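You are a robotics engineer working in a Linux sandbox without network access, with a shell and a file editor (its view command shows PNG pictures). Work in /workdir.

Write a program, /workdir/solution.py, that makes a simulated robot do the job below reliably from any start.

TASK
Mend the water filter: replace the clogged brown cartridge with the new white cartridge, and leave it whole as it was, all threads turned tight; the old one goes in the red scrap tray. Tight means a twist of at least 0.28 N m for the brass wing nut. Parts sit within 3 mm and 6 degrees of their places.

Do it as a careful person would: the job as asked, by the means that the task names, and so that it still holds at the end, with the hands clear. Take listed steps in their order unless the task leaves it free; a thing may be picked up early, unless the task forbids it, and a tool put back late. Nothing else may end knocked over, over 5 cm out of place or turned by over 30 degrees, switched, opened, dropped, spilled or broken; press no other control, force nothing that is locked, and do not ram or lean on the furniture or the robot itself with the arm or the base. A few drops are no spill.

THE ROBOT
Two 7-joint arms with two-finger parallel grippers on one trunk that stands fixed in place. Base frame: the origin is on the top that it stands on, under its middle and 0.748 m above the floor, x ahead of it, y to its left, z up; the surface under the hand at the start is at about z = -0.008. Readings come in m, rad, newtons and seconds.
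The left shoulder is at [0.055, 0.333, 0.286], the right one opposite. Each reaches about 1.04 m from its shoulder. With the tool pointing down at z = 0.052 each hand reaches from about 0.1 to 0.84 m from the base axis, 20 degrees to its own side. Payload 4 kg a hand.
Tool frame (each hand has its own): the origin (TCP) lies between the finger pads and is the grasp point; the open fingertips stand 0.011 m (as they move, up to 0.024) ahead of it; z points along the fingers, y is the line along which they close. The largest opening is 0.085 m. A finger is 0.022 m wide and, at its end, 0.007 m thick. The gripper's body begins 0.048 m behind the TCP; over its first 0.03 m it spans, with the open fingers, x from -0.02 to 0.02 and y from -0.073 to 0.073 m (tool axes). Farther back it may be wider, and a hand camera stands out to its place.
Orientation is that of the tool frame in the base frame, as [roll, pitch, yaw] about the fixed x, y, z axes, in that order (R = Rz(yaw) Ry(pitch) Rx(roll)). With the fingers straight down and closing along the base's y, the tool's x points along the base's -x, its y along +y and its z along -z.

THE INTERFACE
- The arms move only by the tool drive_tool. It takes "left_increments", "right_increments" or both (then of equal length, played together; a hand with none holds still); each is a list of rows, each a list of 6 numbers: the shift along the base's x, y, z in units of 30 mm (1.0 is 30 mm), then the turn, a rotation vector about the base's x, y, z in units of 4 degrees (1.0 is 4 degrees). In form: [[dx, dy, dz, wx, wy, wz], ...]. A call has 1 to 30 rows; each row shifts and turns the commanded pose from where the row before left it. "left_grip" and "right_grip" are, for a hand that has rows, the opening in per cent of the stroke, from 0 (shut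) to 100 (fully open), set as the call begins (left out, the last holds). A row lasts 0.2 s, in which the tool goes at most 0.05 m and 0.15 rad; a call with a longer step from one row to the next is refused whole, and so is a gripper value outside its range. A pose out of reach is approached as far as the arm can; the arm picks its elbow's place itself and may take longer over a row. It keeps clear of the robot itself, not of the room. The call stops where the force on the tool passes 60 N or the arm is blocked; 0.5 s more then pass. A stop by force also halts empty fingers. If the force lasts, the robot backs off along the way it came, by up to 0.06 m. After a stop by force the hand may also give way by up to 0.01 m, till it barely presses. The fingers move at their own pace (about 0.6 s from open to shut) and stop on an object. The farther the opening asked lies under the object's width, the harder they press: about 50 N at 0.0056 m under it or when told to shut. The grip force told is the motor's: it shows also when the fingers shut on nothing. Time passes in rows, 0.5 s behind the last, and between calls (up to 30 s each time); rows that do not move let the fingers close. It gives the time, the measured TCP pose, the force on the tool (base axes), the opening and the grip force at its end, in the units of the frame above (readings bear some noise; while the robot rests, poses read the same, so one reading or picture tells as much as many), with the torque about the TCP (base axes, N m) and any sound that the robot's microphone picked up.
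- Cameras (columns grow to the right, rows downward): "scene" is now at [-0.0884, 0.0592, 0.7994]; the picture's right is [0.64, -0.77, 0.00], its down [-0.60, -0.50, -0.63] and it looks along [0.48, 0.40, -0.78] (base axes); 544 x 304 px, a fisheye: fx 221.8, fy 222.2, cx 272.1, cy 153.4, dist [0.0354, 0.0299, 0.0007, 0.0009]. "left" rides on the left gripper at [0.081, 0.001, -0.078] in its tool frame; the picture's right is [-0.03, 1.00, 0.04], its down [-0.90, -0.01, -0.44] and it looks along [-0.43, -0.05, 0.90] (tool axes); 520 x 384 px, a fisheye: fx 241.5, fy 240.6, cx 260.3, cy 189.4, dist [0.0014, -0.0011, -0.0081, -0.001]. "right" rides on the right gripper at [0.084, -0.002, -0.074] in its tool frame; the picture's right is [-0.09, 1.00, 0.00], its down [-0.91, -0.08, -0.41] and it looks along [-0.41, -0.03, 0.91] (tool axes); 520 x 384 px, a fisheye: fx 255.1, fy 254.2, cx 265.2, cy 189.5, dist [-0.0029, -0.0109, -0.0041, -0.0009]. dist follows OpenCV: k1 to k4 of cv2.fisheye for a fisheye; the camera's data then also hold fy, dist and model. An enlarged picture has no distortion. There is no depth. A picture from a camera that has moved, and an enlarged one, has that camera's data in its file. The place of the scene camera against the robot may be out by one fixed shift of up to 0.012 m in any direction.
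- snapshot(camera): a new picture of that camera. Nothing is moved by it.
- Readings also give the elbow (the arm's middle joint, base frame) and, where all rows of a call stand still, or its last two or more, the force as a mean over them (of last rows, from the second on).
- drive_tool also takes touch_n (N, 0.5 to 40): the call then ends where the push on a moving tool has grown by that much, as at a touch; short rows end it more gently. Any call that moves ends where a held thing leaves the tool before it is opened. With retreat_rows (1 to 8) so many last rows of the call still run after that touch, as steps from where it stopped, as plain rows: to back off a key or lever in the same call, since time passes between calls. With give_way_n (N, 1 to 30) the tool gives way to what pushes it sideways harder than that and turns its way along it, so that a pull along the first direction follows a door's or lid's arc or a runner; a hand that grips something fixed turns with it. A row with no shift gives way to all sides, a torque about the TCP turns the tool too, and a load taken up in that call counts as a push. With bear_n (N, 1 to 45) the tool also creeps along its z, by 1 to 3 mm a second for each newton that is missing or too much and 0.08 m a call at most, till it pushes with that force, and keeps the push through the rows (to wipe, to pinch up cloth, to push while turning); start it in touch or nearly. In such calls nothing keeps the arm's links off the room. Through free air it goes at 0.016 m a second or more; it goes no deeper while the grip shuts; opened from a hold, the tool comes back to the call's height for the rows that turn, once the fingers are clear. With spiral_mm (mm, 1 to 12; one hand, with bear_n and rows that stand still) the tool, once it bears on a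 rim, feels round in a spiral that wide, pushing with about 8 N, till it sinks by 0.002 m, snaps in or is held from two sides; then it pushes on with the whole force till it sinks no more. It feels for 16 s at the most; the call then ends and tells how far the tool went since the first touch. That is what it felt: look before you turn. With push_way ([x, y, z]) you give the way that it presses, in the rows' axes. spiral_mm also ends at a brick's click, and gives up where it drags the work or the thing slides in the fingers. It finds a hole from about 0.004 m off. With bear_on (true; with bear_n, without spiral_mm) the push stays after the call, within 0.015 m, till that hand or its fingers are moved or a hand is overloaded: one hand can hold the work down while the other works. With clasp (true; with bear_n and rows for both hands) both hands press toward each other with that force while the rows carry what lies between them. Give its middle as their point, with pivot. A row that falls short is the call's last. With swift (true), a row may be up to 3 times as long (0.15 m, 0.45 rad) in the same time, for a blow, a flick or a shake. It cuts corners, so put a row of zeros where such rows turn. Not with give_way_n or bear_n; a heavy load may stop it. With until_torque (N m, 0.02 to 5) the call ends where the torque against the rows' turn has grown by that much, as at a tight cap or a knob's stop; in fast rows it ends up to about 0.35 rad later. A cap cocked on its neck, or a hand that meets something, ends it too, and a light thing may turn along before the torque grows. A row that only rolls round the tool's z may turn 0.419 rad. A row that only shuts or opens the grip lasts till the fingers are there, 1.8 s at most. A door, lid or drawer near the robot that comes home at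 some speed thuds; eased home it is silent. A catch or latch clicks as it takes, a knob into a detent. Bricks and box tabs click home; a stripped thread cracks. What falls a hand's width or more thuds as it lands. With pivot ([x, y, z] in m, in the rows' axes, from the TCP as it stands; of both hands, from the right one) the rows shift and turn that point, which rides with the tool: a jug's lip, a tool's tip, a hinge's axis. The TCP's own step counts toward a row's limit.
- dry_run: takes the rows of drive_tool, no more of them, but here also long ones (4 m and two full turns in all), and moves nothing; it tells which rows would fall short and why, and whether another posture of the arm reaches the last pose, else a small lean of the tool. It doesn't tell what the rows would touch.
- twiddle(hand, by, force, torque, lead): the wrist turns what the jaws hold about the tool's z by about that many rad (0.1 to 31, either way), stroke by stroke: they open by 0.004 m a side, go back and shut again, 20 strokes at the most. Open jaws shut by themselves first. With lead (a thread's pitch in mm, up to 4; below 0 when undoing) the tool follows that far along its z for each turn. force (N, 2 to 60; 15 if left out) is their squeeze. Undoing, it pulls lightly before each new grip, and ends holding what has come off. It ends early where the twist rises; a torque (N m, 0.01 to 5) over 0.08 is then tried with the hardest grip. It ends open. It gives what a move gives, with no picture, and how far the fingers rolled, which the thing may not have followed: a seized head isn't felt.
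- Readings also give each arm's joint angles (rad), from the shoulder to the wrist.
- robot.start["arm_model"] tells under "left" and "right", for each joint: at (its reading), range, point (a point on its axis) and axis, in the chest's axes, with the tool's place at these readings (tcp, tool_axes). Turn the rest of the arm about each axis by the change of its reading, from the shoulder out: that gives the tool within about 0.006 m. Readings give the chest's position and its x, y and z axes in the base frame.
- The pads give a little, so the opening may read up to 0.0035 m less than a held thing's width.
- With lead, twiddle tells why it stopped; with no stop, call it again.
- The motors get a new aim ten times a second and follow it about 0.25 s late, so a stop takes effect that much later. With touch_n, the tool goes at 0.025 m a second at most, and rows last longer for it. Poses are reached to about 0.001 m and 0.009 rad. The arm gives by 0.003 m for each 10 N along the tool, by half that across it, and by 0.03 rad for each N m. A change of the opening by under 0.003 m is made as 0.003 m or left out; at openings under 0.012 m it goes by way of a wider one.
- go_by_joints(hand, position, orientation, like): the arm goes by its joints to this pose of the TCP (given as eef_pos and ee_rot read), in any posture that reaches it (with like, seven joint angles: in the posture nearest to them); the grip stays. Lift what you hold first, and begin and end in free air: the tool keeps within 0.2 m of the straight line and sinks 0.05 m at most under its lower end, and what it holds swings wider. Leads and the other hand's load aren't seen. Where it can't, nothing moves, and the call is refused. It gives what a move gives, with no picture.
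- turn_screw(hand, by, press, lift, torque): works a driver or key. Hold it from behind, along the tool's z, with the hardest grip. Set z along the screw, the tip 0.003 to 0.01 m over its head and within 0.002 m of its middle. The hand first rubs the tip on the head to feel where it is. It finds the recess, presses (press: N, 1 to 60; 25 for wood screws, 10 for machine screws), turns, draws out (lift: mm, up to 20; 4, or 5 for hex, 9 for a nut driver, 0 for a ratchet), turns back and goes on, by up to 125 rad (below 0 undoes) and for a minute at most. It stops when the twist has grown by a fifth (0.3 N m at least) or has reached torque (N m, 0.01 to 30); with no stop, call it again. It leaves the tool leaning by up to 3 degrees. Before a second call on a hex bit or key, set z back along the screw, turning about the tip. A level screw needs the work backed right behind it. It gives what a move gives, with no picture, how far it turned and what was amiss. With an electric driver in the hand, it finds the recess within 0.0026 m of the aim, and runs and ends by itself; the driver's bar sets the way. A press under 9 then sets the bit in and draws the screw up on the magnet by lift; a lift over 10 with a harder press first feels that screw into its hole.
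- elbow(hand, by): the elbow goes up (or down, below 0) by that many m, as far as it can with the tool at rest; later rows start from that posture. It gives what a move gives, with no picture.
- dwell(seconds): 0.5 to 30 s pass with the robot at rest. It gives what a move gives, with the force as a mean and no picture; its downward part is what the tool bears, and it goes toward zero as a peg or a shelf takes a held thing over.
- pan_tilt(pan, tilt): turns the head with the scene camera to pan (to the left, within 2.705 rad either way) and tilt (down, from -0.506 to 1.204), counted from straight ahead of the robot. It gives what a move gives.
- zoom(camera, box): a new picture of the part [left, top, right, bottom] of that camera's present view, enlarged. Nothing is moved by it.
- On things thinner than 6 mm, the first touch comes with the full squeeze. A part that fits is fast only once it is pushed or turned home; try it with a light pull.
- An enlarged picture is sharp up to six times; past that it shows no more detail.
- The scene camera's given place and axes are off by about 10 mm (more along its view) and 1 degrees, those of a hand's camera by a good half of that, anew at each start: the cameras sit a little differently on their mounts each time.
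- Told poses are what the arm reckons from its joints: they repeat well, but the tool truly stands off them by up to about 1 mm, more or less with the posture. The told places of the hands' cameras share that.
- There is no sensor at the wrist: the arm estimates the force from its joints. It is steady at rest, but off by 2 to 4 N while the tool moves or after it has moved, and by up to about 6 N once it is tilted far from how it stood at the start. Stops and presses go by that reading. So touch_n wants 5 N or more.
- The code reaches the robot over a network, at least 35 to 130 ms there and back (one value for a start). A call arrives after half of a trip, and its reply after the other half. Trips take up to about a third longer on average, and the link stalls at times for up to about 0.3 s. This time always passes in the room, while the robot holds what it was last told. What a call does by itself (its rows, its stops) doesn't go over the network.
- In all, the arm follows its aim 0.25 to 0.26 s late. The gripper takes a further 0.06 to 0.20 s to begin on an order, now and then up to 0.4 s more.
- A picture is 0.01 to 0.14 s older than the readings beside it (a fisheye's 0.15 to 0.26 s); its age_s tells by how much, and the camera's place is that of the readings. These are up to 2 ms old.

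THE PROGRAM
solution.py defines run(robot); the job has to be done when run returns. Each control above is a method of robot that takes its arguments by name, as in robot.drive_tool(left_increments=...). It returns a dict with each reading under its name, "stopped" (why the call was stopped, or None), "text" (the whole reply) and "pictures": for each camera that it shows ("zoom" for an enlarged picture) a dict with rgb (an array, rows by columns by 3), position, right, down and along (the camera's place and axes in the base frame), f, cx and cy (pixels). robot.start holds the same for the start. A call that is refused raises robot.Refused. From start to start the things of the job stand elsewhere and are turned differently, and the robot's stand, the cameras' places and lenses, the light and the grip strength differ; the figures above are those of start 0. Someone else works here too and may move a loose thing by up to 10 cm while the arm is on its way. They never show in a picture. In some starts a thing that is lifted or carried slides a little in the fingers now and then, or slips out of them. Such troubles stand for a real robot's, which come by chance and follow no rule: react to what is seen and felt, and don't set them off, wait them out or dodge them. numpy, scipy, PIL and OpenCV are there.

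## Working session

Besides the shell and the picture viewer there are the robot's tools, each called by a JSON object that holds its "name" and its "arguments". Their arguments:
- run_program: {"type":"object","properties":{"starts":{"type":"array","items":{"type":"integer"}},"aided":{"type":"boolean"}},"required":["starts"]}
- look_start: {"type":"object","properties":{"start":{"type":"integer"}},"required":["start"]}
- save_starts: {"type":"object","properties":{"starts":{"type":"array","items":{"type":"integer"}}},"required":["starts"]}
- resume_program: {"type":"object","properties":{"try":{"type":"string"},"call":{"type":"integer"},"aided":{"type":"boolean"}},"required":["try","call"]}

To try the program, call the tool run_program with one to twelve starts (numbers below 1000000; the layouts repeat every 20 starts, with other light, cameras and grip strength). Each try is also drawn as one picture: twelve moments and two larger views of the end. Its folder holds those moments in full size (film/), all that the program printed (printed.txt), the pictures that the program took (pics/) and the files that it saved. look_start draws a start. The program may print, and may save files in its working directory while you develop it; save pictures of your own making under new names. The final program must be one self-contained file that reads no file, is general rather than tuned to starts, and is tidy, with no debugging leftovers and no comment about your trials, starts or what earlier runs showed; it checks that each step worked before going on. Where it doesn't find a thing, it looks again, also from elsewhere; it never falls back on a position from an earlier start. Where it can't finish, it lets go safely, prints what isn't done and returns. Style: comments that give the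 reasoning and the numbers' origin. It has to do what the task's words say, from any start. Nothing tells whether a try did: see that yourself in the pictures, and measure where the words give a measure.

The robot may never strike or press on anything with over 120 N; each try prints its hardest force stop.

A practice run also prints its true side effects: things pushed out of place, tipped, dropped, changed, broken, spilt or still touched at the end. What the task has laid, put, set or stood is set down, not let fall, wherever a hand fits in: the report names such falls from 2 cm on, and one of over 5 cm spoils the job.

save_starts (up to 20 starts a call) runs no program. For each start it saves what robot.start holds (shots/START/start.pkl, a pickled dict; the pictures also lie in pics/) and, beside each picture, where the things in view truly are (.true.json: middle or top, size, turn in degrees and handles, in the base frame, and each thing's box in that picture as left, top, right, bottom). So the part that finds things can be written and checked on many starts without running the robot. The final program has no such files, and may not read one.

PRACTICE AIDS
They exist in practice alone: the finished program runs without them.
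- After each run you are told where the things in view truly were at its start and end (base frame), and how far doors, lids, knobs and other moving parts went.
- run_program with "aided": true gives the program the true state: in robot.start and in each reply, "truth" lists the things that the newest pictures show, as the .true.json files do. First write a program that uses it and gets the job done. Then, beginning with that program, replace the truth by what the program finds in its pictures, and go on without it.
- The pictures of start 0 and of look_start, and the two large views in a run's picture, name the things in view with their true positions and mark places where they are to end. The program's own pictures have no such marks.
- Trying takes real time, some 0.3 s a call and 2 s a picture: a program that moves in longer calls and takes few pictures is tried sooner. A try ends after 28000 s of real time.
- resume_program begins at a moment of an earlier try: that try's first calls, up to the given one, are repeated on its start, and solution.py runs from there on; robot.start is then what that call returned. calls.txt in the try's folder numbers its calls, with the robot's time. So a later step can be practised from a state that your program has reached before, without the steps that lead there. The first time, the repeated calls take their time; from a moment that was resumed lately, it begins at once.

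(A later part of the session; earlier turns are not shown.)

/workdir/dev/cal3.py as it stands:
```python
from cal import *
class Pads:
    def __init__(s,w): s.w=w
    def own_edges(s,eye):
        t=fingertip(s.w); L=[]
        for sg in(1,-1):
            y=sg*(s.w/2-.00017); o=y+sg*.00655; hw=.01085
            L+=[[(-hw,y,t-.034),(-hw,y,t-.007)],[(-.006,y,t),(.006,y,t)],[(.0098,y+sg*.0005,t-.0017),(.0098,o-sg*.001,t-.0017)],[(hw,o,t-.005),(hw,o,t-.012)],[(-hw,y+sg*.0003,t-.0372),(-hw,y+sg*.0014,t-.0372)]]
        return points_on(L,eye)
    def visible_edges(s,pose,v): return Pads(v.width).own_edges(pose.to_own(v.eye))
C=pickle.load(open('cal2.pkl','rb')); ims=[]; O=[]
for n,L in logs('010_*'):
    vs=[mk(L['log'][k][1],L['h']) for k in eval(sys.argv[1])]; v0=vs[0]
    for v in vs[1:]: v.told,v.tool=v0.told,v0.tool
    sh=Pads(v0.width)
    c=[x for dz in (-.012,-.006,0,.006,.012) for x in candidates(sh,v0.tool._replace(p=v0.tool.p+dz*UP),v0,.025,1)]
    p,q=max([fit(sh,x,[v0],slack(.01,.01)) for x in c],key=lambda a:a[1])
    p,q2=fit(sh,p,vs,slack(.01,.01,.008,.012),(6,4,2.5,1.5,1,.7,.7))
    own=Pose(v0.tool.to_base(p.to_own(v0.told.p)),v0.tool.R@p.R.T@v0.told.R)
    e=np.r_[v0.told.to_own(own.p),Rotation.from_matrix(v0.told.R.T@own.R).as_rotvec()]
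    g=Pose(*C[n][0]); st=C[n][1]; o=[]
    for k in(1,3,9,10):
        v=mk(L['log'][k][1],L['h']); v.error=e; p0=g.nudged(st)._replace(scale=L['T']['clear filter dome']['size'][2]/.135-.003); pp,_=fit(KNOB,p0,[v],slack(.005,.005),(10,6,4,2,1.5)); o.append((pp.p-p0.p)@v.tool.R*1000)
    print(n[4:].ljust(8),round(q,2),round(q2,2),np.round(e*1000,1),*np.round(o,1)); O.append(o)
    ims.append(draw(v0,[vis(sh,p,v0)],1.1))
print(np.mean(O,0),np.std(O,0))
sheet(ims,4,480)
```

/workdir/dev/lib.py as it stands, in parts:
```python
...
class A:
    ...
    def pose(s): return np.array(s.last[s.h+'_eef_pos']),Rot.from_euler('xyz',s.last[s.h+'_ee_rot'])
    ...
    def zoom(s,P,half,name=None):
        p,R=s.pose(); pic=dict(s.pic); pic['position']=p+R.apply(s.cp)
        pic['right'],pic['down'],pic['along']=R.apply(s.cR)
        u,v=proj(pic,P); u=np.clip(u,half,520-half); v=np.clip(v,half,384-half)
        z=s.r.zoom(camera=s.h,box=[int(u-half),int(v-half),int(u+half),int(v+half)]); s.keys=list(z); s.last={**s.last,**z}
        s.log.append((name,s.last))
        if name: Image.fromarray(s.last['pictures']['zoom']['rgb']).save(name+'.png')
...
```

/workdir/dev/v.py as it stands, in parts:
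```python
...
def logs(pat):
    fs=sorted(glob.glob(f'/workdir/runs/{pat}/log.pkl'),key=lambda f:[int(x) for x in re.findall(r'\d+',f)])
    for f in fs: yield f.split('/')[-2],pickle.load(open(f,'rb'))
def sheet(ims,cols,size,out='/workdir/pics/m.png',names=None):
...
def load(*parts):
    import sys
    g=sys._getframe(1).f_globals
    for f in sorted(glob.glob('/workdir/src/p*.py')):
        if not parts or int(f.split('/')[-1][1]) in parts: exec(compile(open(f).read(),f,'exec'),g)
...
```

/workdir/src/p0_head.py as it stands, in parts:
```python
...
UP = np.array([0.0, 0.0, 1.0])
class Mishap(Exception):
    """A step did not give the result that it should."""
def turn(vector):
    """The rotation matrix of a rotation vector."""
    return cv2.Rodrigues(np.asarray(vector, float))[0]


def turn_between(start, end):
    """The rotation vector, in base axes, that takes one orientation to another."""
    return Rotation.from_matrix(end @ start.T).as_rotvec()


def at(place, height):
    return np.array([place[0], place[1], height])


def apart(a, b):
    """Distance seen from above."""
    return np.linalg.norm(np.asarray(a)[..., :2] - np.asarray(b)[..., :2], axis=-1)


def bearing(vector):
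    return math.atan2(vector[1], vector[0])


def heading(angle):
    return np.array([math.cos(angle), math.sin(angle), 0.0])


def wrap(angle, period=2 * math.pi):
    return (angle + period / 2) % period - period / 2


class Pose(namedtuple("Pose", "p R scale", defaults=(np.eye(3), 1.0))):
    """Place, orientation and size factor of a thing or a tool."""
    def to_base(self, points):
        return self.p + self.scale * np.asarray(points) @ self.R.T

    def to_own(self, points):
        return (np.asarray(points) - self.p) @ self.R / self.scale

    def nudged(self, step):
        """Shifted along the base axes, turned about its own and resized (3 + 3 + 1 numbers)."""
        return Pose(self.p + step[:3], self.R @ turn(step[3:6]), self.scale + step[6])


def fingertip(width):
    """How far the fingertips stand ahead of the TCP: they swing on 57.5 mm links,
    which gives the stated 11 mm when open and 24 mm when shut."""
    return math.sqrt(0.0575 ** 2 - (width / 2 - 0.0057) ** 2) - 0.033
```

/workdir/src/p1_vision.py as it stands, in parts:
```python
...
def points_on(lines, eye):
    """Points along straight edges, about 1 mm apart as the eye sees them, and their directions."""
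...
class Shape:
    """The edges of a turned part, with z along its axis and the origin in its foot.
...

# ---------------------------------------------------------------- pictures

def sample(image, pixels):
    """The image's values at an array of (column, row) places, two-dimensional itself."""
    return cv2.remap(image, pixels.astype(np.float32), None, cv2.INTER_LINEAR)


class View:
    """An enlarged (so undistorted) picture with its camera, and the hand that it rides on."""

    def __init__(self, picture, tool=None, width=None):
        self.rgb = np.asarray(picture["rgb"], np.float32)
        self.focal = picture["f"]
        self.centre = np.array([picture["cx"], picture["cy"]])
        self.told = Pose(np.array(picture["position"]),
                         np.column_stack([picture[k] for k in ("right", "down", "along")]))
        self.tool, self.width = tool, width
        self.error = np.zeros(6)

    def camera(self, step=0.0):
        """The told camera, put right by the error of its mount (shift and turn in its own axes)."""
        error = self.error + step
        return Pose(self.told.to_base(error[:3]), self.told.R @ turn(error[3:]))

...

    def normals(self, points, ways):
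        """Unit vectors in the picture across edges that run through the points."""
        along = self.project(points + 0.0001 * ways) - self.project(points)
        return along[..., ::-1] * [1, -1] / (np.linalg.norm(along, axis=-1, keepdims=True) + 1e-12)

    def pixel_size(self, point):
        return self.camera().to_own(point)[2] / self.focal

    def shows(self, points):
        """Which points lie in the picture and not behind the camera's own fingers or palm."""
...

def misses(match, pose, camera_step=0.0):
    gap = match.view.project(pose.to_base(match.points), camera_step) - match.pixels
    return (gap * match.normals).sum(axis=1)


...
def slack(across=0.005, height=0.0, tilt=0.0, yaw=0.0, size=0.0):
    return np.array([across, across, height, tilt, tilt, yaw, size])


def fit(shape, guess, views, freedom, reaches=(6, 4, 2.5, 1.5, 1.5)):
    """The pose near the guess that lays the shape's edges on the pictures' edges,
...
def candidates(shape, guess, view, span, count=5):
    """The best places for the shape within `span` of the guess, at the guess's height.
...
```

View /workdir/pics/m.png

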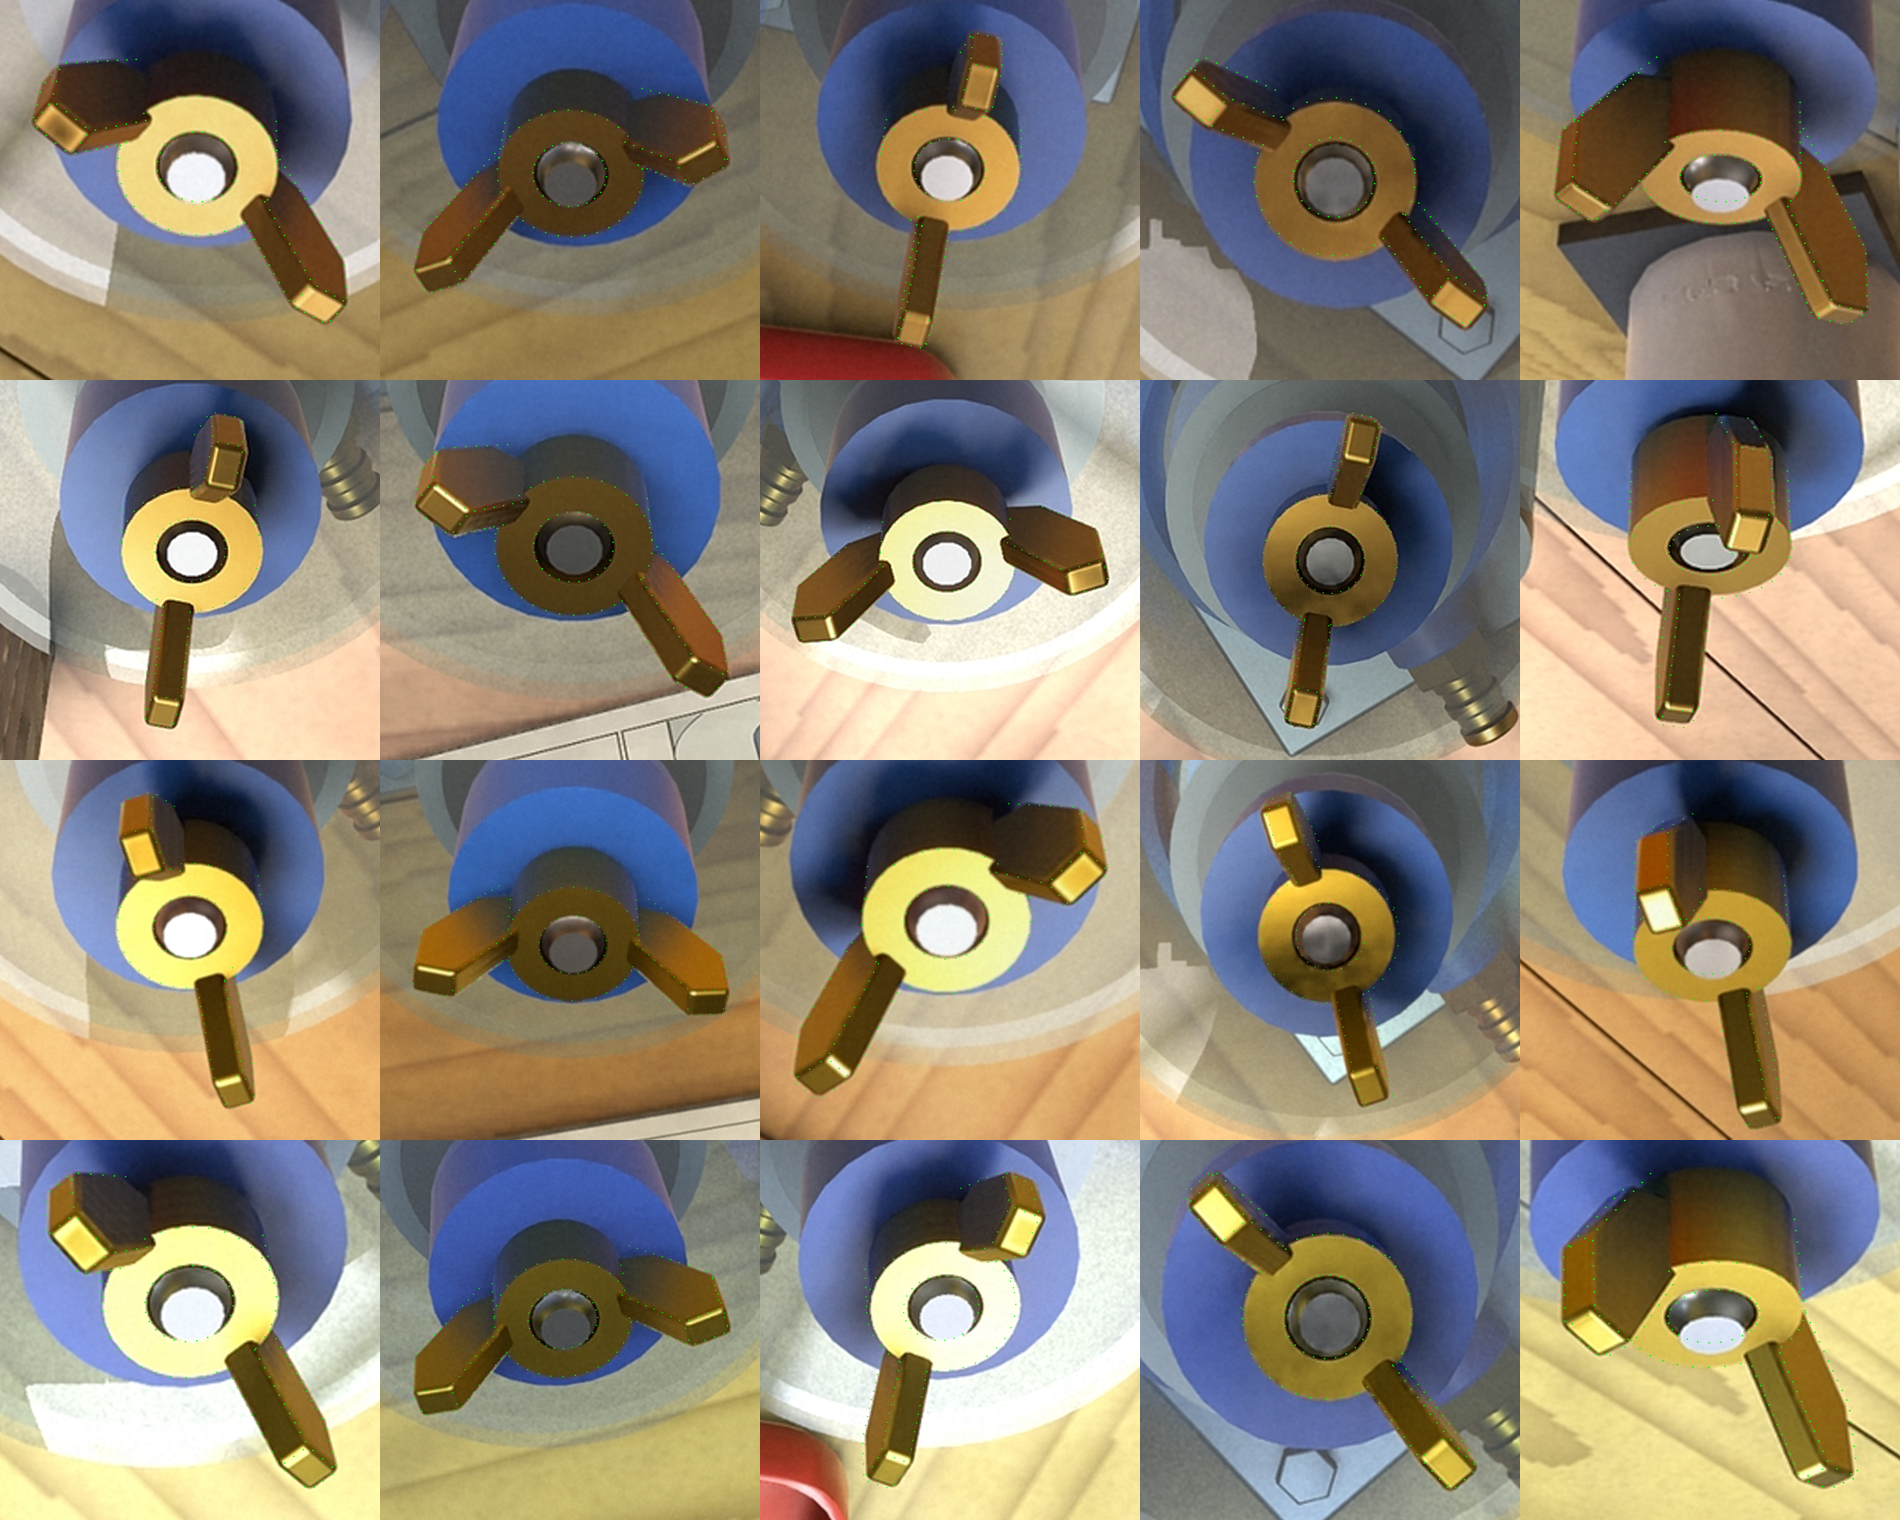

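```bash
cd /workdir/dev && cat > t.py <<'E'
from v import *
ims=[];n=[]
for name,L in list(logs('011_*'))+list(logs('012_*')):
    lg=L['log'] if isinstance(L,dict) else L
    for k,(nm,r) in enumerate(lg):
        if 'zoom' in r['pictures']: ims.append(r['pictures']['zoom']['rgb']); n.append(f'{name[:3]} {k} {nm}')
print(len(ims)); sheet(ims,7,270,names=n)
E
python t.py
```

```text
14
```

View /workdir/pics/m.png

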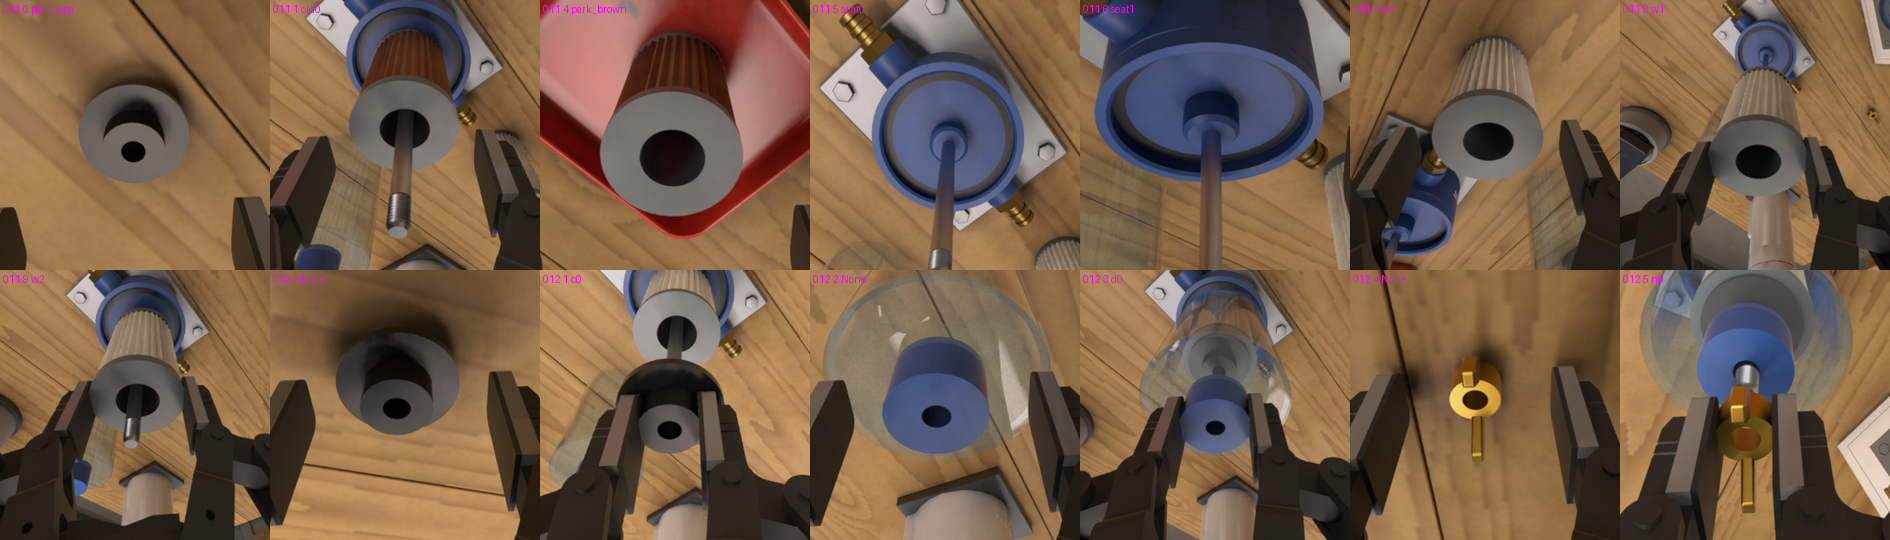

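```bash
cd /workdir && python - <<'E'
s=open('/workdir/src/p1_vision.py').read()
# simpler View: the camera is a pose that the caller may put right
old=s[s.index("    def __init__(self, picture, tool=None"):s.index("    def normals(")]
new='''    def __init__(self, picture):
        self.rgb = np.asarray(picture["rgb"], np.float32)
        self.focal = picture["f"]
        self.centre = np.array([picture["cx"], picture["cy"]])
        self.camera = camera_of(picture)
        self.tool = self.width = None

    @property
    def eye(self):
        return self.camera.p

    def project(self, points):
        own = self.camera.to_own(points)
        return self.centre + self.focal * own[..., :2] / np.maximum(own[..., 2:], 0.001)

'''
s=s.replace(old,new).replace("self.camera().to_own","self.camera.to_own")
s=s.replace('''def misses(match, pose, camera_step=0.0):
    gap = match.view.project(pose.to_base(match.points), camera_step) - match.pixels
''','''def misses(match, pose):
    gap = match.view.project(pose.to_base(match.points)) - match.pixels
''')
s=s.replace('''class View:
''','''def camera_of(picture):
    return Pose(np.array(picture["position"]), np.column_stack([picture[k] for k in ("right", "down", "along")]))


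def enlarge(robot, name, lens, own, radius):
    """A view of the ball of this radius round a point given in the camera's own axes.

    `lens` is a full picture of that camera. Its fisheye is taken as ideal, which is
    near enough to choose the box; boxes under 88 px would pass the sixfold limit."""
    rows, columns = lens["rgb"].shape[:2]
    half = int(np.clip(lens["f"] * math.atan(radius / np.linalg.norm(own)), 44, rows // 2 - 8))
    middle = [lens["cx"], lens["cy"]] + lens["f"] * math.atan2(math.hypot(*own[:2]), own[2]) * heading(bearing(own))[:2]
    column, row = (int(v) for v in np.clip(middle, half, [columns - half, rows - half]))
    reply = robot.zoom(camera=name, box=[column - half, row - half, column + half, row + half])
    return View(reply["pictures"]["zoom"])


class View:
''')
s=s.replace('''# ---------------------------------------------------------------- pictures
''','''class Pads:
    """The outline of the two finger pads as their own hand's camera sees it, in the tool frame."""

    def __init__(self, width):
        self.width = width

    def own_edges(self, eye):
        # A pad is 21.7 x 6.55 x 37.2 mm. Its tip has corners of radius 4.7 mm, so the
        # line of sight grazes it 1.7 mm behind the tip and 1 mm inside its edge.
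        tip, half, lines = fingertip(self.width), 0.01085, []
        inner = self.width / 2 - 0.00017
        outer = inner + 0.00655
        for side in (1, -1):
            lines.append(np.array([[(-half, inner, -0.034), (-half, inner, -0.007)],
                                   [(-0.006, inner, 0), (0.006, inner, 0)],
                                   [(0.0098, inner + 0.0005, -0.0017), (0.0098, outer - 0.001, -0.0017)],
                                   [(half, outer, -0.005), (half, outer, -0.012)],
                                   [(-half, inner + 0.0003, -0.0372), (-half, inner + 0.0014, -0.0372)]])
                         * [1, side, 1] + tip * UP)
        return points_on(lines, eye)

    @staticmethod
    def visible_edges(pose, view):
        return Pads(view.width).own_edges(pose.to_own(view.eye))


# ---------------------------------------------------------------- pictures
''')
open('/workdir/src/p1_vision.py','w').write(s)
s=open('/workdir/src/p0_head.py').read()
s=s.replace('''    def nudged(''','''    def carry(self, rider):
        """The base pose of something whose pose is given in this one's frame."""
        return Pose(self.to_base(rider.p), self.R @ rider.R, rider.scale)

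    def relate(self, other):
        """Another pose in this one's frame."""
        return Pose(self.to_own(other.p), self.R.T @ other.R, other.scale)

    def shifted(self, shift):
        return self._replace(p=self.p + shift)

    def nudged(''')
open('/workdir/src/p0_head.py','w').write(s)
E
cat > src/p2_survey.py <<'E'
# ---------------------------------------------------------------- the parts

# Sizes in mm, measured on the parts; all of them are multiplied by the size factor found on the spot.
CARTRIDGE = Shape([(27, 0, 5), (26, 5, 87), (27, 87, 92)], [(27, 92), (11.7, 92), (27, 87), (27, 0)])
CAP = Shape([(11, 0, 8), (22, 8, 12), (12, 12, 24)], [(22, 12), (22, 8), (12, 24), (4.6, 24)])
DOME = Shape([(17, 117, 135)], [(17, 135), (4.6, 135), (17, 117)])
HUB = Shape([(8.5, 0, 11)], [(8.5, 11), (4.3, 11)])
NUT = Shape([(8.5, 0, 11)], [(8.5, 11), (4.3, 11)], [(7, 1.5), (19, 12.5), (19, 21), (14, 22), (7.3, 11.6)])
KNOB = Shape([(17, 117, 135)], [(17, 135)])
KNOB_WITH_HUB = Shape([(17, 117, 135), (8.5, 135, 147)], [(17, 135), (8.5, 147), (4.3, 147)])


# ---------------------------------------------------------------- the table seen from above

class Plan:
    """A picture laid flat on a level plane, in cells of 4 mm."""
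    CELL = 0.004

    def __init__(self, view, middle, span):
        steps = np.arange(-span, span, self.CELL)
        self.places = middle + np.dstack([*np.meshgrid(steps, steps), np.zeros((len(steps),) * 2)])
        self.shown = view.shows(self.places)
        self.rgb = cv2.medianBlur(sample(view.rgb, view.project(self.places)), 3)
        # Ratios of the channels, as logarithms, don't change with the brightness.
        self.tint = -np.diff(np.log(self.rgb + 8), axis=2)

    def blue(self):
        return self.shown & (self.tint.sum(axis=2) < -0.3)

    def red(self):
        """The tray is over 1.8 times as red as green, and wood under 1.6; brass and brown lack blue too."""
        return self.shown & (self.tint[..., 0] > 0.6) & (self.tint[..., 1] < 0.6 * self.tint[..., 0])

    def bare(self, near):
        """Cells with the tint that most cells round this place have: the table's."""
        wood = np.median(self.tint[self.shown & (apart(self.places, near) < 0.25)], axis=0)
        off = self.tint - wood
        # Where red is overexposed, a lack of it tells nothing.
        off[..., 0] = np.where(self.rgb[..., 0] > 248, np.maximum(off[..., 0], 0), off[..., 0])
        bare = self.shown & (np.linalg.norm(off, axis=2) < 0.4 * np.linalg.norm(wood))
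        return cv2.medianBlur(bare.astype(np.uint8), 7) > 0


def filter_sightings(view):
    """Where the filter may stand, the likeliest first: its blue base is the largest blue thing."""
    plan = Plan(view, np.array([0.4, 0.0, 0.05]), 0.55)
    blue = cv2.GaussianBlur(plan.blue().astype(np.float32), (0, 0), 0.04 / Plan.CELL)
    peaks = np.argwhere((blue >= cv2.dilate(blue, np.ones((25, 25)))) & (blue > 0.05))
    return [at(plan.places[k], 0) for k in sorted(map(tuple, peaks), key=lambda k: -blue[k])[:3]]


def tray_outline(view, middle, span):
    """The corners of the tray's rim, which stands 30 mm high and measures 12 to 18 cm a side, or None."""
    plan = Plan(view, middle + 0.025 * UP, span)
    red = cv2.morphologyEx(plan.red().astype(np.uint8), cv2.MORPH_CLOSE, np.ones((5, 5)))
    blobs = cv2.findContours(red, cv2.RETR_EXTERNAL, cv2.CHAIN_APPROX_SIMPLE)[0]
    for blob in sorted(map(cv2.convexHull, blobs), key=cv2.contourArea, reverse=True):
        box = cv2.minAreaRect(blob)
        if 0.095 < min(box[1]) * Plan.CELL and max(box[1]) * Plan.CELL < 0.23:
            return plan.places[0, 0] + np.c_[cv2.boxPoints(box) * Plan.CELL, np.zeros(4)]
    return None


E
cd dev && cat > t.py <<'E'
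from v import *
import time
load(0,1,2)
ims=[]
for name,L in logs('010_*'):
    v=View(L['S'][1][1]['pictures']['zoom']); T=L['T']; t=time.time()
    F=filter_sightings(v); c=np.array(T['clear filter dome']['centre'])
    tr=tray_outline(v,F[0],.5)
    cs=candidates(CARTRIDGE,Pose(F[0]),v,.36,8); fs=[fit(CARTRIDGE,x,[v],slack(.01,size=.05),(2.5,1.5,1.5)) for x in cs]
    print(name,len(F),np.round((F[0]-c)[:2]*1000),np.round((tr.mean(0)[:2]-(T['bore scrap'].get('centre') or T['bore scrap'].get('top'))[:2])*1000),[(int(apart(p.p,T['white cartridge']['centre'])*1000),round(q,2)) for p,q in fs],round(time.time()-t,1))
    pl=Plan(v,np.array([.4,0,0]),.55); im=pl.rgb.copy(); im[pl.bare(F[0])]=(0,90,0); im[pl.blue()]=(0,255,255); im[pl.red()]=(255,0,255); ims.append(im.astype(np.uint8)[::-1])
sheet(ims,6,300)
E
python t.py
```

```text
010_start0 3 [-40. -10.] [-10.   1.] [(6, 0.86), (360, 0.45), (241, 0.53), (268, 0.5), (609, 0.47), (213, 0.36), (102, 0.46), (514, 0.38)] 0.2
010_start2 3 [-31.  -7.] [ -0. -15.] [(14, 0.89), (357, 0.48), (156, 0.64), (196, 0.4), (198, 0.49), (36, 0.41), (303, 0.48), (309, 0.52)] 0.2
010_start4 3 [446. -50.] [-30.   2.] [(285, 0.48), (545, 0.44), (566, 0.36), (907, 0.34), (563, 0.3), (484, 0.39), (625, 0.4), (314, 0.39)] 0.2
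010_start6 3 [-49.  -3.] [-12.  -1.] [(1, 0.92), (374, 0.42), (167, 0.61), (74, 0.36), (54, 0.43), (311, 0.33), (319, 0.34), (479, 0.31)] 0.2
010_start7 3 [-40.  -2.] [-16. -14.] [(14, 0.94), (264, 0.54), (328, 0.6), (127, 0.32), (138, 0.53), (147, 0.38), (250, 0.32), (502, 0.35)] 0.2
010_start8 3 [-32.   2.] [-7. -8.] [(5, 0.92), (364, 0.66), (248, 0.48), (217, 0.47), (216, 0.32), (265, 0.35), (527, 0.43), (490, 0.49)] 0.2
010_start11 3 [-51. -15.] [-16. -20.] [(13, 0.89), (223, 0.46), (181, 0.66), (563, 0.47), (239, 0.4), (58, 0.43), (52, 0.43), (454, 0.45)] 0.2
010_start13 3 [-36. -15.] [-1. -7.] [(9, 0.89), (431, 0.54), (190, 0.33), (172, 0.39), (68, 0.47), (604, 0.34), (293, 0.4), (394, 0.29)] 0.2
010_start14 3 [-41.  20.] [-3. 18.] [(17, 0.9), (337, 0.53), (310, 0.48), (424, 0.53), (272, 0.35), (540, 0.44), (368, 0.35), (589, 0.43)] 0.2
010_start16 3 [-25. -20.] [ 20. -24.] [(26, 0.91), (471, 0.53), (52, 0.6), (133, 0.58), (503, 0.41), (538, 0.34), (555, 0.42), (581, 0.36)] 0.2
010_start17 3 [291. 330.] [ 4. -8.] [(477, 0.57), (257, 0.58), (178, 0.48), (192, 0.35), (415, 0.49), (363, 0.51), (383, 0.46), (752, 0.47)] 0.2
010_start19 3 [-57.   6.] [-22.   9.] [(21, 0.92), (147, 0.46), (184, 0.54), (411, 0.26), (71, 0.44), (428, 0.27), (270, 0.33), (215, 0.46)] 0.2
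```

View /workdir/pics/m.png

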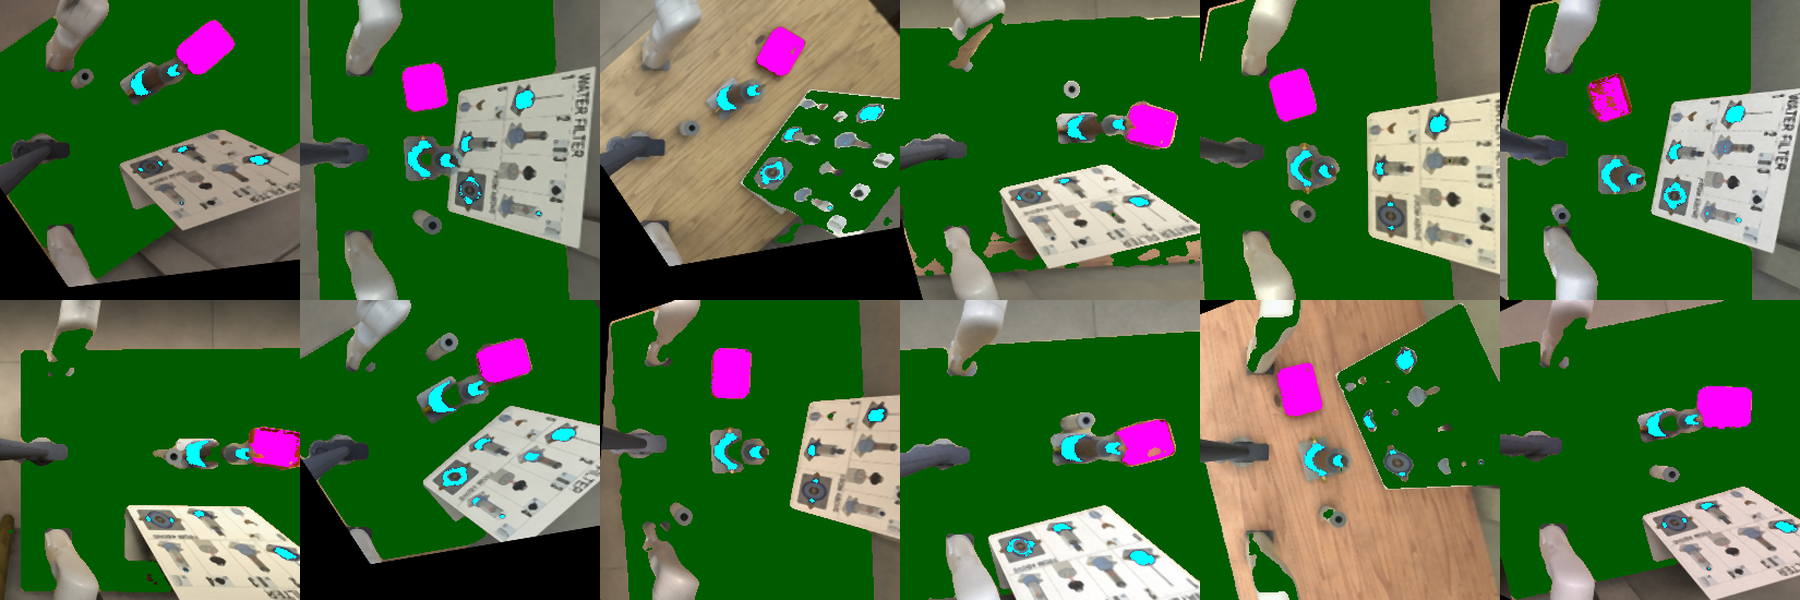

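```bash
cd /workdir && python - <<'E'
s=open('/workdir/src/p2_survey.py').read()
old=s[s.index("def filter_sightings"):s.index("def tray_outline")]
new='''def filter_sightings(view):
    """Where the filter may stand, the likeliest first: a blue knob 17 cm up, over a blue base,
    with bare table round it. The leaflet's pictures of it fail the last test."""
    def share(mask, blur):
        return cv2.GaussianBlur(mask.astype(np.float32), (0, 0), blur / Plan.CELL)

    low, high = (Plan(view, at(AHEAD, height), 0.6) for height in (0.0, 0.165))
    score = share(high.blue(), 0.012) * share(low.blue(), 0.03) * share(low.bare(), 0.06)
    peaks = np.argwhere((score >= cv2.dilate(score, np.ones((25, 25)))) & (score > 1e-4))
    return [low.places[k] for k in sorted(map(tuple, peaks), key=lambda k: -score[k])[:3]]


'''
s=s.replace(old,new)
s=s.replace('''    def bare(self, near):
        """Cells with the tint that most cells round this place have: the table's."""
        wood = np.median(self.tint[self.shown & (apart(self.places, near) < 0.25)], axis=0)''','''    def bare(self):
        """Cells with the table's tint, which is that of most cells just ahead of the robot."""
        wood = np.median(self.tint[self.shown & (apart(self.places, AHEAD) < 0.25)], axis=0)''')
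s=s.replace('''class Plan:''','''AHEAD = np.array([0.28, 0.0, 0.0])  # a place on the table that both arms reach


class Plan:''').replace("< 0.6 * self.tint","< 0.8 * self.tint")
open('/workdir/src/p2_survey.py','w').write(s)
E
cd dev && sed -i 's/pl.bare(F\[0\])/pl.bare()/' t.py && python t.py | cut -c1-90; cat ../runs/012_start1/printed.txt | cut -c1-220 | tail -30
```

```text
010_start0 3 [-10.   0.] [-10.   1.] [(6, 0.88), (368, 0.42), (241, 0.52), (268, 0.51), (1
010_start2 1 [ -5. -13.] [ -0. -14.] [(14, 0.89), (357, 0.47), (155, 0.64), (34, 0.47), (1
010_start4 3 [-32.   4.] [-30.   2.] [(19, 0.9), (280, 0.57), (214, 0.52), (167, 0.34), (3
010_start6 3 [-7. -1.] [-13.  -3.] [(1, 0.92), (369, 0.5), (167, 0.61), (74, 0.36), (55, 0
010_start7 2 [-18.  -8.] [-15. -14.] [(14, 0.94), (261, 0.56), (127, 0.34), (249, 0.29), (
010_start8 3 [-18.   0.] [-5. -7.] [(5, 0.92), (363, 0.65), (248, 0.46), (569, 0.48), (217
010_start11 3 [ -9. -13.] [-15. -21.] [(13, 0.89), (222, 0.53), (181, 0.65), (239, 0.44), 
010_start13 3 [ 2. -1.] [-0. -7.] [(5, 0.82), (431, 0.54), (190, 0.36), (172, 0.49), (483,
010_start14 3 [-7. 14.] [-3. 18.] [(17, 0.89), (337, 0.47), (310, 0.48), (423, 0.48), (272
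010_start16 3 [ 13. -22.] [ 21. -25.] [(26, 0.9), (471, 0.55), (52, 0.59), (133, 0.59), (5
010_start17 3 [-7. -8.] [ 4. -8.] [(16, 0.92), (257, 0.52), (178, 0.5), (190, 0.34), (415,
010_start19 3 [-27.  12.] [-24.   8.] [(21, 0.92), (148, 0.46), (185, 0.5), (71, 0.45), (2
ins (0.003, 0) [0.303, -0.041, 0.14] t=396.5 p=[ 0.3008 -0.0408  0.2097] dp=[-1.5  0.2 39.7] dR=[-0.    -0.    -0.001] F=[-0.8, -1.6, 1.0] T=[0.11, 0.01, -0.13] w=0.0327 g=70.6 q7=0.026 ['stopped in row 4 (right hand): T
       clear filter dome [0.301, -0.041, 0.134] -109.0 0 [0.068, 0.201]
ins (0.002, 0) [0.303, -0.041, 0.139] t=400.2 p=[ 0.3009 -0.0411  0.2095] dp=[-0.4 -0.1 39.5] dR=[ 0.     0.005 -0.   ] F=[-0.9, -0.8, 2.8] T=[0.03, 0.52, -0.27] w=0.0327 g=70.8 q7=0.028 ['stopped in row 4 (right hand): 
       clear filter dome [0.301, -0.041, 0.134] -109.0 0 [0.067, 0.201]
ins (0.001, 0) [0.303, -0.041, 0.14] t=406.0 p=[ 0.2996 -0.0415  0.1782] dp=[-0.7 -0.5  8.2] dR=[ 0.    -0.004  0.   ] F=[-2.7, 0.4, 3.0] T=[-0.25, 0.07, 0.2] w=0.0327 g=70.5 q7=0.019 ['stopped in row 15 (right hand): TO
       clear filter dome [0.3, -0.042, 0.103] -109.0 0 [0.036, 0.169]
ins (-0.001, 0) [0.302, -0.041, 0.14] t=411.8 p=[ 0.2998 -0.0412  0.1782] dp=[ 1.5 -0.2  8.2] dR=[ 0.001  0.001 -0.   ] F=[-2.5, -1.1, 4.6] T=[0.1, 0.11, 0.05] w=0.0327 g=70.3 q7=0.016 ['stopped in row 15 (right hand): T
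       clear filter dome [0.3, -0.041, 0.103] -109.0 0 [0.036, 0.169]
ins (-0.002, 0) [0.299, -0.041, 0.139] t=417.6 p=[ 0.2984 -0.0406  0.1782] dp=[1.1 0.4 8.2] dR=[-0.001 -0.001  0.   ] F=[0.1, -0.6, 3.0] T=[0.02, 0.03, 0.2] w=0.0327 g=70.9 q7=0.009 ['stopped in row 15 (right hand): TOUC
       clear filter dome [0.299, -0.041, 0.103] -109.0 0 [0.036, 0.169]
ins (-0.003, 0) [0.297, -0.041, 0.14] t=423.4 p=[ 0.2979 -0.0413  0.178 ] dp=[ 1.6 -0.3  8. ] dR=[ 0.002 -0.001 -0.002] F=[4.9, 0.7, 3.5] T=[-0.14, 0.32, 0.11] w=0.0327 g=70.3 q7=0.0 ['stopped in row 15 (right hand): TOU
       clear filter dome [0.299, -0.041, 0.103] -109.0 0 [0.036, 0.169]
dome in t=427.4 p=[ 0.298  -0.0405  0.1779] dp=[-1.3  0.5  7.9] dR=[-0.002  0.001  0.002] F=[-1.0, 0.2, 3.1] T=[-0.11, 0.03, 0.05] w=0.0327 g=71.0 q7=-0.002 ['stopped in row 9 (right hand): TOUCH; ']
       clear filter dome [0.299, -0.041, 0.102] -110.0 0 [0.036, 0.169]
dome in t=429.9 p=[ 0.2983 -0.0413  0.3003] dp=[-1.  -0.3  0.3] dR=[ 0.002 -0.001 -0.   ] F=[-0.8, -1.3, 1.8] T=[0.06, -0.03, -0.05] w=0.06 g=0.0 q7=0.009 
       clear filter dome [0.299, -0.041, 0.102] -110.0 0 [0.036, 0.169]
ins (0.003, 0) [0.303, -0.04, 0.197] t=447.6 p=[ 0.302  -0.041   0.2078] dp=[-0.3  0.   7.8] dR=[ 0.002  0.001 -0.003] F=[-0.5, 0.0, 2.1] T=[-0.09, 0.11, 0.01] w=0.0168 g=70.8 q7=1.112 ['stopped in row 4 (right hand): TO
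       brass wing nut [0.303, -0.04, 0.193] 115.0 0 [0.182, 0.204]
ins (0.002, 0) [0.302, -0.04, 0.197] t=451.2 p=[ 0.3007 -0.0412  0.2078] dp=[-0.6 -0.2  7.8] dR=[-0.     0.001  0.001] F=[-1.6, 0.2, 1.4] T=[-0.06, 0.04, 0.15] w=0.0168 g=70.7 q7=1.108 ['stopped in row 4 (right hand): TO
       brass wing nut [0.302, -0.041, 0.193] 115.0 0 [0.182, 0.204]
ins (0.001, 0) [0.302, -0.04, 0.196] t=455.0 p=[ 0.2991 -0.0418  0.2047] dp=[-1.2 -0.8  4.7] dR=[ 0.    -0.001 -0.   ] F=[-2.8, -3.2, 1.4] T=[-0.08, 0.07, 0.03] w=0.0168 g=70.3 q7=1.103 ['stopped in row 4 (right hand): T
       brass wing nut [0.3, -0.041, 0.19] 115.0 0 [0.179, 0.201]
ins (-0.001, 0) [0.301, -0.039, 0.198] t=458.8 p=[ 0.299  -0.0412  0.2059] dp=[ 0.7 -0.2  5.9] dR=[-0.002  0.    -0.001] F=[-3.0, -2.3, 1.4] T=[-0.17, -0.08, -0.09] w=0.0168 g=71.0 q7=1.1 ['stopped in row 4 (right hand):
       brass wing nut [0.3, -0.041, 0.191] 115.0 0 [0.18, 0.202]
ins (-0.002, 0) [0.3, -0.039, 0.197] t=462.8 p=[ 0.2987 -0.0398  0.2075] dp=[1.4 1.2 7.5] dR=[ 0.    -0.001  0.001] F=[1.9, -0.7, 2.1] T=[0.06, 0.29, -0.09] w=0.0168 g=71.2 q7=1.094 ['stopped in row 4 (right hand): TOUCH
       brass wing nut [0.299, -0.039, 0.193] 115.0 0 [0.182, 0.203]
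ins (-0.003, 0) [0.297, -0.04, 0.196] t=466.6 p=[ 0.2987 -0.0418  0.2025] dp=[ 2.4 -0.8  2.5] dR=[-0.    -0.005 -0.003] F=[2.4, -5.3, 11.3] T=[0.08, 0.17, 0.08] w=0.0168 g=70.8 q7=1.089 
       brass wing nut [0.299, -0.041, 0.188] 115.0 0 [0.177, 0.199]
nut on t=469.4 p=[ 0.2967 -0.0403  0.2079] dp=[-2.6  0.7  7.9] dR=[0.002 0.004 0.002] F=[0.4, -0.6, 2.8] T=[0.17, 0.25, 0.01] w=0.0168 g=70.8 q7=1.089 ['stopped in row 4 (right hand): TOUCH; ']
       brass wing nut [0.297, -0.04, 0.193] 115.0 0 [0.182, 0.204]
```

```bash
cd /workdir && cat > src/p3_arm.py <<'E'
# ---------------------------------------------------------------- an arm

UPPER_ARM, FOREARM, HAND = 0.4208, 0.3143, 0.3095  # between the joints of the robot's arm model
STROKE = 0.085
ROW_SHIFT, ROW_TURN = 0.03, math.radians(4)  # the units of drive_tool


def pointing(yaw, lean=0.0):
    """Fingers down and the camera's side toward `yaw`; a lean swings the fingertips that way."""
    return turn(yaw * UP) @ np.diag([1.0, -1.0, -1.0]) @ turn([0, lean, 0])


class Arm:
    """One arm with its gripper and camera. `aim` follows the pose that the robot was last told."""

    def __init__(self, robot, side):
        self.robot, self.side, self.reading = robot, side, robot.start
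        model = robot.start["arm_model"][side]
        self.shoulder = robot.start["chest position"] + at(model["point"][0], model["point"][1][2])
        self.sense = np.sign(model["axis"][0][2])  # the arms' rolling joints count opposite ways
        self.aim = self.tool
        self.lens = robot.start["pictures"][side]
        self.tool_from_told_camera = camera_of(self.lens).relate(self.tool)
        self.mount = self.tool.relate(camera_of(self.lens))
        self.calibrated = self.resting = False

    def read(self, name):
        return np.array(self.reading[f"{self.side}_{name}"])

    @property
    def tool(self):
        return Pose(self.read("eef_pos"), Rotation.from_euler("xyz", self.read("ee_rot")).as_matrix())

    @property
    def width(self):
        return float(self.read("gripper_width"))

    def posture(self, pose):
        """Joint angles that reach the pose with the elbow straight up, or None.

        The bounds keep the elbow and the wrist about 0.15 rad from the ends of their ranges."""
        wrist = pose.to_base([0, 0, -HAND]) - self.shoulder
        reach, out = np.linalg.norm(wrist), math.hypot(*wrist[:2])
        if not (0.27 < reach < 0.728 and out > 0.15):
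            return None
        elbow = math.acos((reach ** 2 - UPPER_ARM ** 2 - FOREARM ** 2) / (2 * UPPER_ARM * FOREARM))
        lift = math.atan2(out, wrist[2]) - math.atan2(FOREARM * math.sin(elbow), UPPER_ARM + FOREARM * math.cos(elbow))
        rest = (turn(bearing(wrist) * UP) @ turn([0, lift + elbow, 0])).T @ pose.R * [-1, -1, 1]
        roll = wrap(bearing(rest[:, 2]), math.pi)
        rest = turn(-roll * UP) @ rest
        bend, spin = math.atan2(rest[0, 2], rest[2, 2]), math.atan2(rest[1, 0], rest[1, 1])
        if abs(bend) > 1.9 or abs(spin) > 2.6:
            return None
        return [self.sense * bearing(wrist), lift, 0.0, elbow, -self.sense * roll, bend, -self.sense * spin]

    def raised(self, pose, height):
        """The pose lifted toward this height, as far as the arm reaches."""
        while pose.p[2] < height - 1e-6:
            higher = pose.shifted(min(0.01, height - pose.p[2]) * UP)
            if self.posture(higher._replace(R=turn(0 * UP) @ higher.R)) is None:
                break
            pose = higher
        return pose

    def swing(self, pose):
        """A long move, by the joints: that also undoes the drift of the elbow in straight moves."""
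        angles = Rotation.from_matrix(pose.R).as_euler("xyz")
        self.reading = self.robot.go_by_joints(hand=self.side, position=pose.p.tolist(), orientation=angles.tolist(),
                                               like=[float(q) for q in self.posture(pose)])
        self.aim, self.resting = pose, False
        if self.reading["stopped"]:
            self.aim = self.tool
            raise Mishap(f"the {self.side} arm stopped: {self.reading['stopped']}")

    def drive(self, shift=(0, 0, 0), rotation=(0, 0, 0), rows=1, **options):
        """A straight move in so many equal rows. Tells whether a touch or twist, as asked for, ended it."""
        shift, rotation = np.divide(shift, rows), np.divide(rotation, rows)
        row = np.r_[shift / ROW_SHIFT, rotation / ROW_TURN].tolist()
        self.resting = False
        for count in [30] * (rows // 30) + [rows % 30] * (rows % 30 > 0):
            self.reading = self.robot.drive_tool(**{f"{self.side}_increments": [row] * count}, **options)
            stopped = self.reading["stopped"]
            if not stopped:
                self.aim = Pose(self.aim.p + count * shift, turn(count * rotation) @ self.aim.R)
            elif "touch_n" in options and "as was asked" in stopped:
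                self.aim = self.aim.shifted(shift * ((self.tool.p - self.aim.p) @ shift) / (shift @ shift))
                return True
            else:
                self.aim = self.tool
                if "until_torque" in options and "torque" in stopped:
                    return True
                raise Mishap(f"the {self.side} arm stopped: {stopped}")
        return False

    def move(self, pose, pace=0.02, **options):
        """Straight to a pose, `pace` m a row at the most."""
        shift, rotation = pose.p - self.aim.p, turn_between(self.aim.R, pose.R)
        rows = math.ceil(max(np.linalg.norm(shift) / pace, np.linalg.norm(rotation) / 0.13, 1))
        return self.drive(shift, rotation, rows, **options)

    def spin(self, angle, rise=0.0, pace=0.4, **options):
        """Roll the upright tool about the vertical, `pace` rad a row at the most."""
        return self.drive(rise * UP, angle * UP, math.ceil(max(abs(angle) / pace, 1)), **options)

    def settle(self, pose):
        """Reach a pose in free air to 0.3 mm; friction in the joints alone leaves up to 1 mm."""
        self.move(pose, 0.005)
        for _ in range(3):
            off = pose.p - self.tool.p
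            if np.linalg.norm(off[:2]) < 0.0003:
                break
            self.drive(off)

    def lower(self, height, force=10, pace=0.005):
        """Feel down to a height. Tells whether something stood in the way.

        The force is only an estimate, so a touch counts when it comes twice at one height."""
        touched = math.inf
        while self.aim.p[2] > height + 0.0002:
            if not self.move(self.aim._replace(p=at(self.aim.p, height)), pace, touch_n=force):
                break
            if self.tool.p[2] > touched - 0.0007:
                return True
            touched = self.tool.p[2]
        return False

    def grip(self, width):
        self.drive(**{f"{self.side}_grip": 100 * min(width / STROKE, 1.0)})

    def look(self, point, radius):
        """A view round a point. Pictures are up to 0.26 s old, so the arm first comes to rest."""
        if not self.resting:
            self.drive()
            self.resting = True
        view = enlarge(self.robot, self.side, self.lens, self.tool.carry(self.mount).to_own(point), radius)
        view.tool, view.width = view.camera.carry(self.tool_from_told_camera), self.width
        view.camera = view.tool.carry(self.mount)
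        return view

    def calibrate(self):
        """Find how the camera truly sits from where it sees the finger pads, at two openings.

        Its told place may be 10 mm off; this leaves about 0.3 mm across and 0.6 mm along the tool."""
        views = []
        for width, radius in ((0.05, 0.05), (STROKE, 0.07)):
            self.grip(width)
            views.append(self.look(self.tool.p, radius))
        first = views[0]
        pads = Pads(first.width)
        guesses = [candidates(pads, first.tool.shifted(lift * UP), first, 0.03, 1)[0]
                   for lift in np.linspace(-0.018, 0.018, 7)]
        seen, _ = max((fit(pads, guess, [first], slack(0.01, 0.01)) for guess in guesses), key=lambda f: f[1])
        seen, share = fit(pads, seen, views, slack(0.01, 0.01, 0.008, 0.012), (6, 4, 2.5, 1.5, 1, 0.7, 0.7))
        self.calibrated = share > 0.7
        if self.calibrated:
            self.mount = seen.relate(first.camera)


E
python - <<'E'
s=open('/workdir/src/p3_arm.py').read()
old=s[s.index("    def raised("):s.index("    def swing(")]
new='''    def raised(self, pose, height):
        """The pose lifted toward this height, as far as the arm reaches."""
        wrist = pose.to_base([0, 0, -HAND]) - self.shoulder
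        room = math.sqrt(max((REACH - 0.002) ** 2 - wrist[0] ** 2 - wrist[1] ** 2, 0)) - wrist[2]
        return pose.shifted(max(min(height - pose.p[2], room), 0) * UP)

'''
s=s.replace(old,new).replace("0.27 < reach < 0.728","0.27 < reach < REACH").replace("STROKE = 0.085","REACH = 0.727  # from the shoulder to the wrist, with the elbow still bent by 0.3 rad\nSTROKE = 0.085")
open('/workdir/src/p3_arm.py','w').write(s)
E
grep -rhoi "stopped in row[^']*" runs/*/printed.txt | sed 's/row [0-9]*/row N/' | cut -c1-200 | sort | uniq -c; head -5 runs/013_start1/calls.txt; grep -h -i "torque" runs/01[34]*/calls.txt | tail -3 | cut -c1-400;  python - <<'E'
import pickle,glob
for f in glob.glob('/workdir/runs/01[12]*/log.pkl'):
    L=pickle.load(open(f,'rb')); L=L['log'] if isinstance(L,dict) else L
    print({r['stopped'] for n,r in L})
E
```

```text
     33 stopped in row N (right hand): TOUCH; 
      2 stopped in row N (right hand): the force on the tool changed by as much as was asked; the commanded pose now lies on the row
      1 stopped in row N (right hand): the force on the tool passed its limit at 74 N (the readings are from after the stop); the commanded pose is now the measured one
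      1 stopped in row N (right hand): the torque grew by the amount asked; the commanded pose is now the measured one
1 4.7 s drive_tool
2 7.9 s drive_tool
3 9.4 s dwell
4 12.0 s dwell
5 15.2 s drive_tool
{None}
{None}
```

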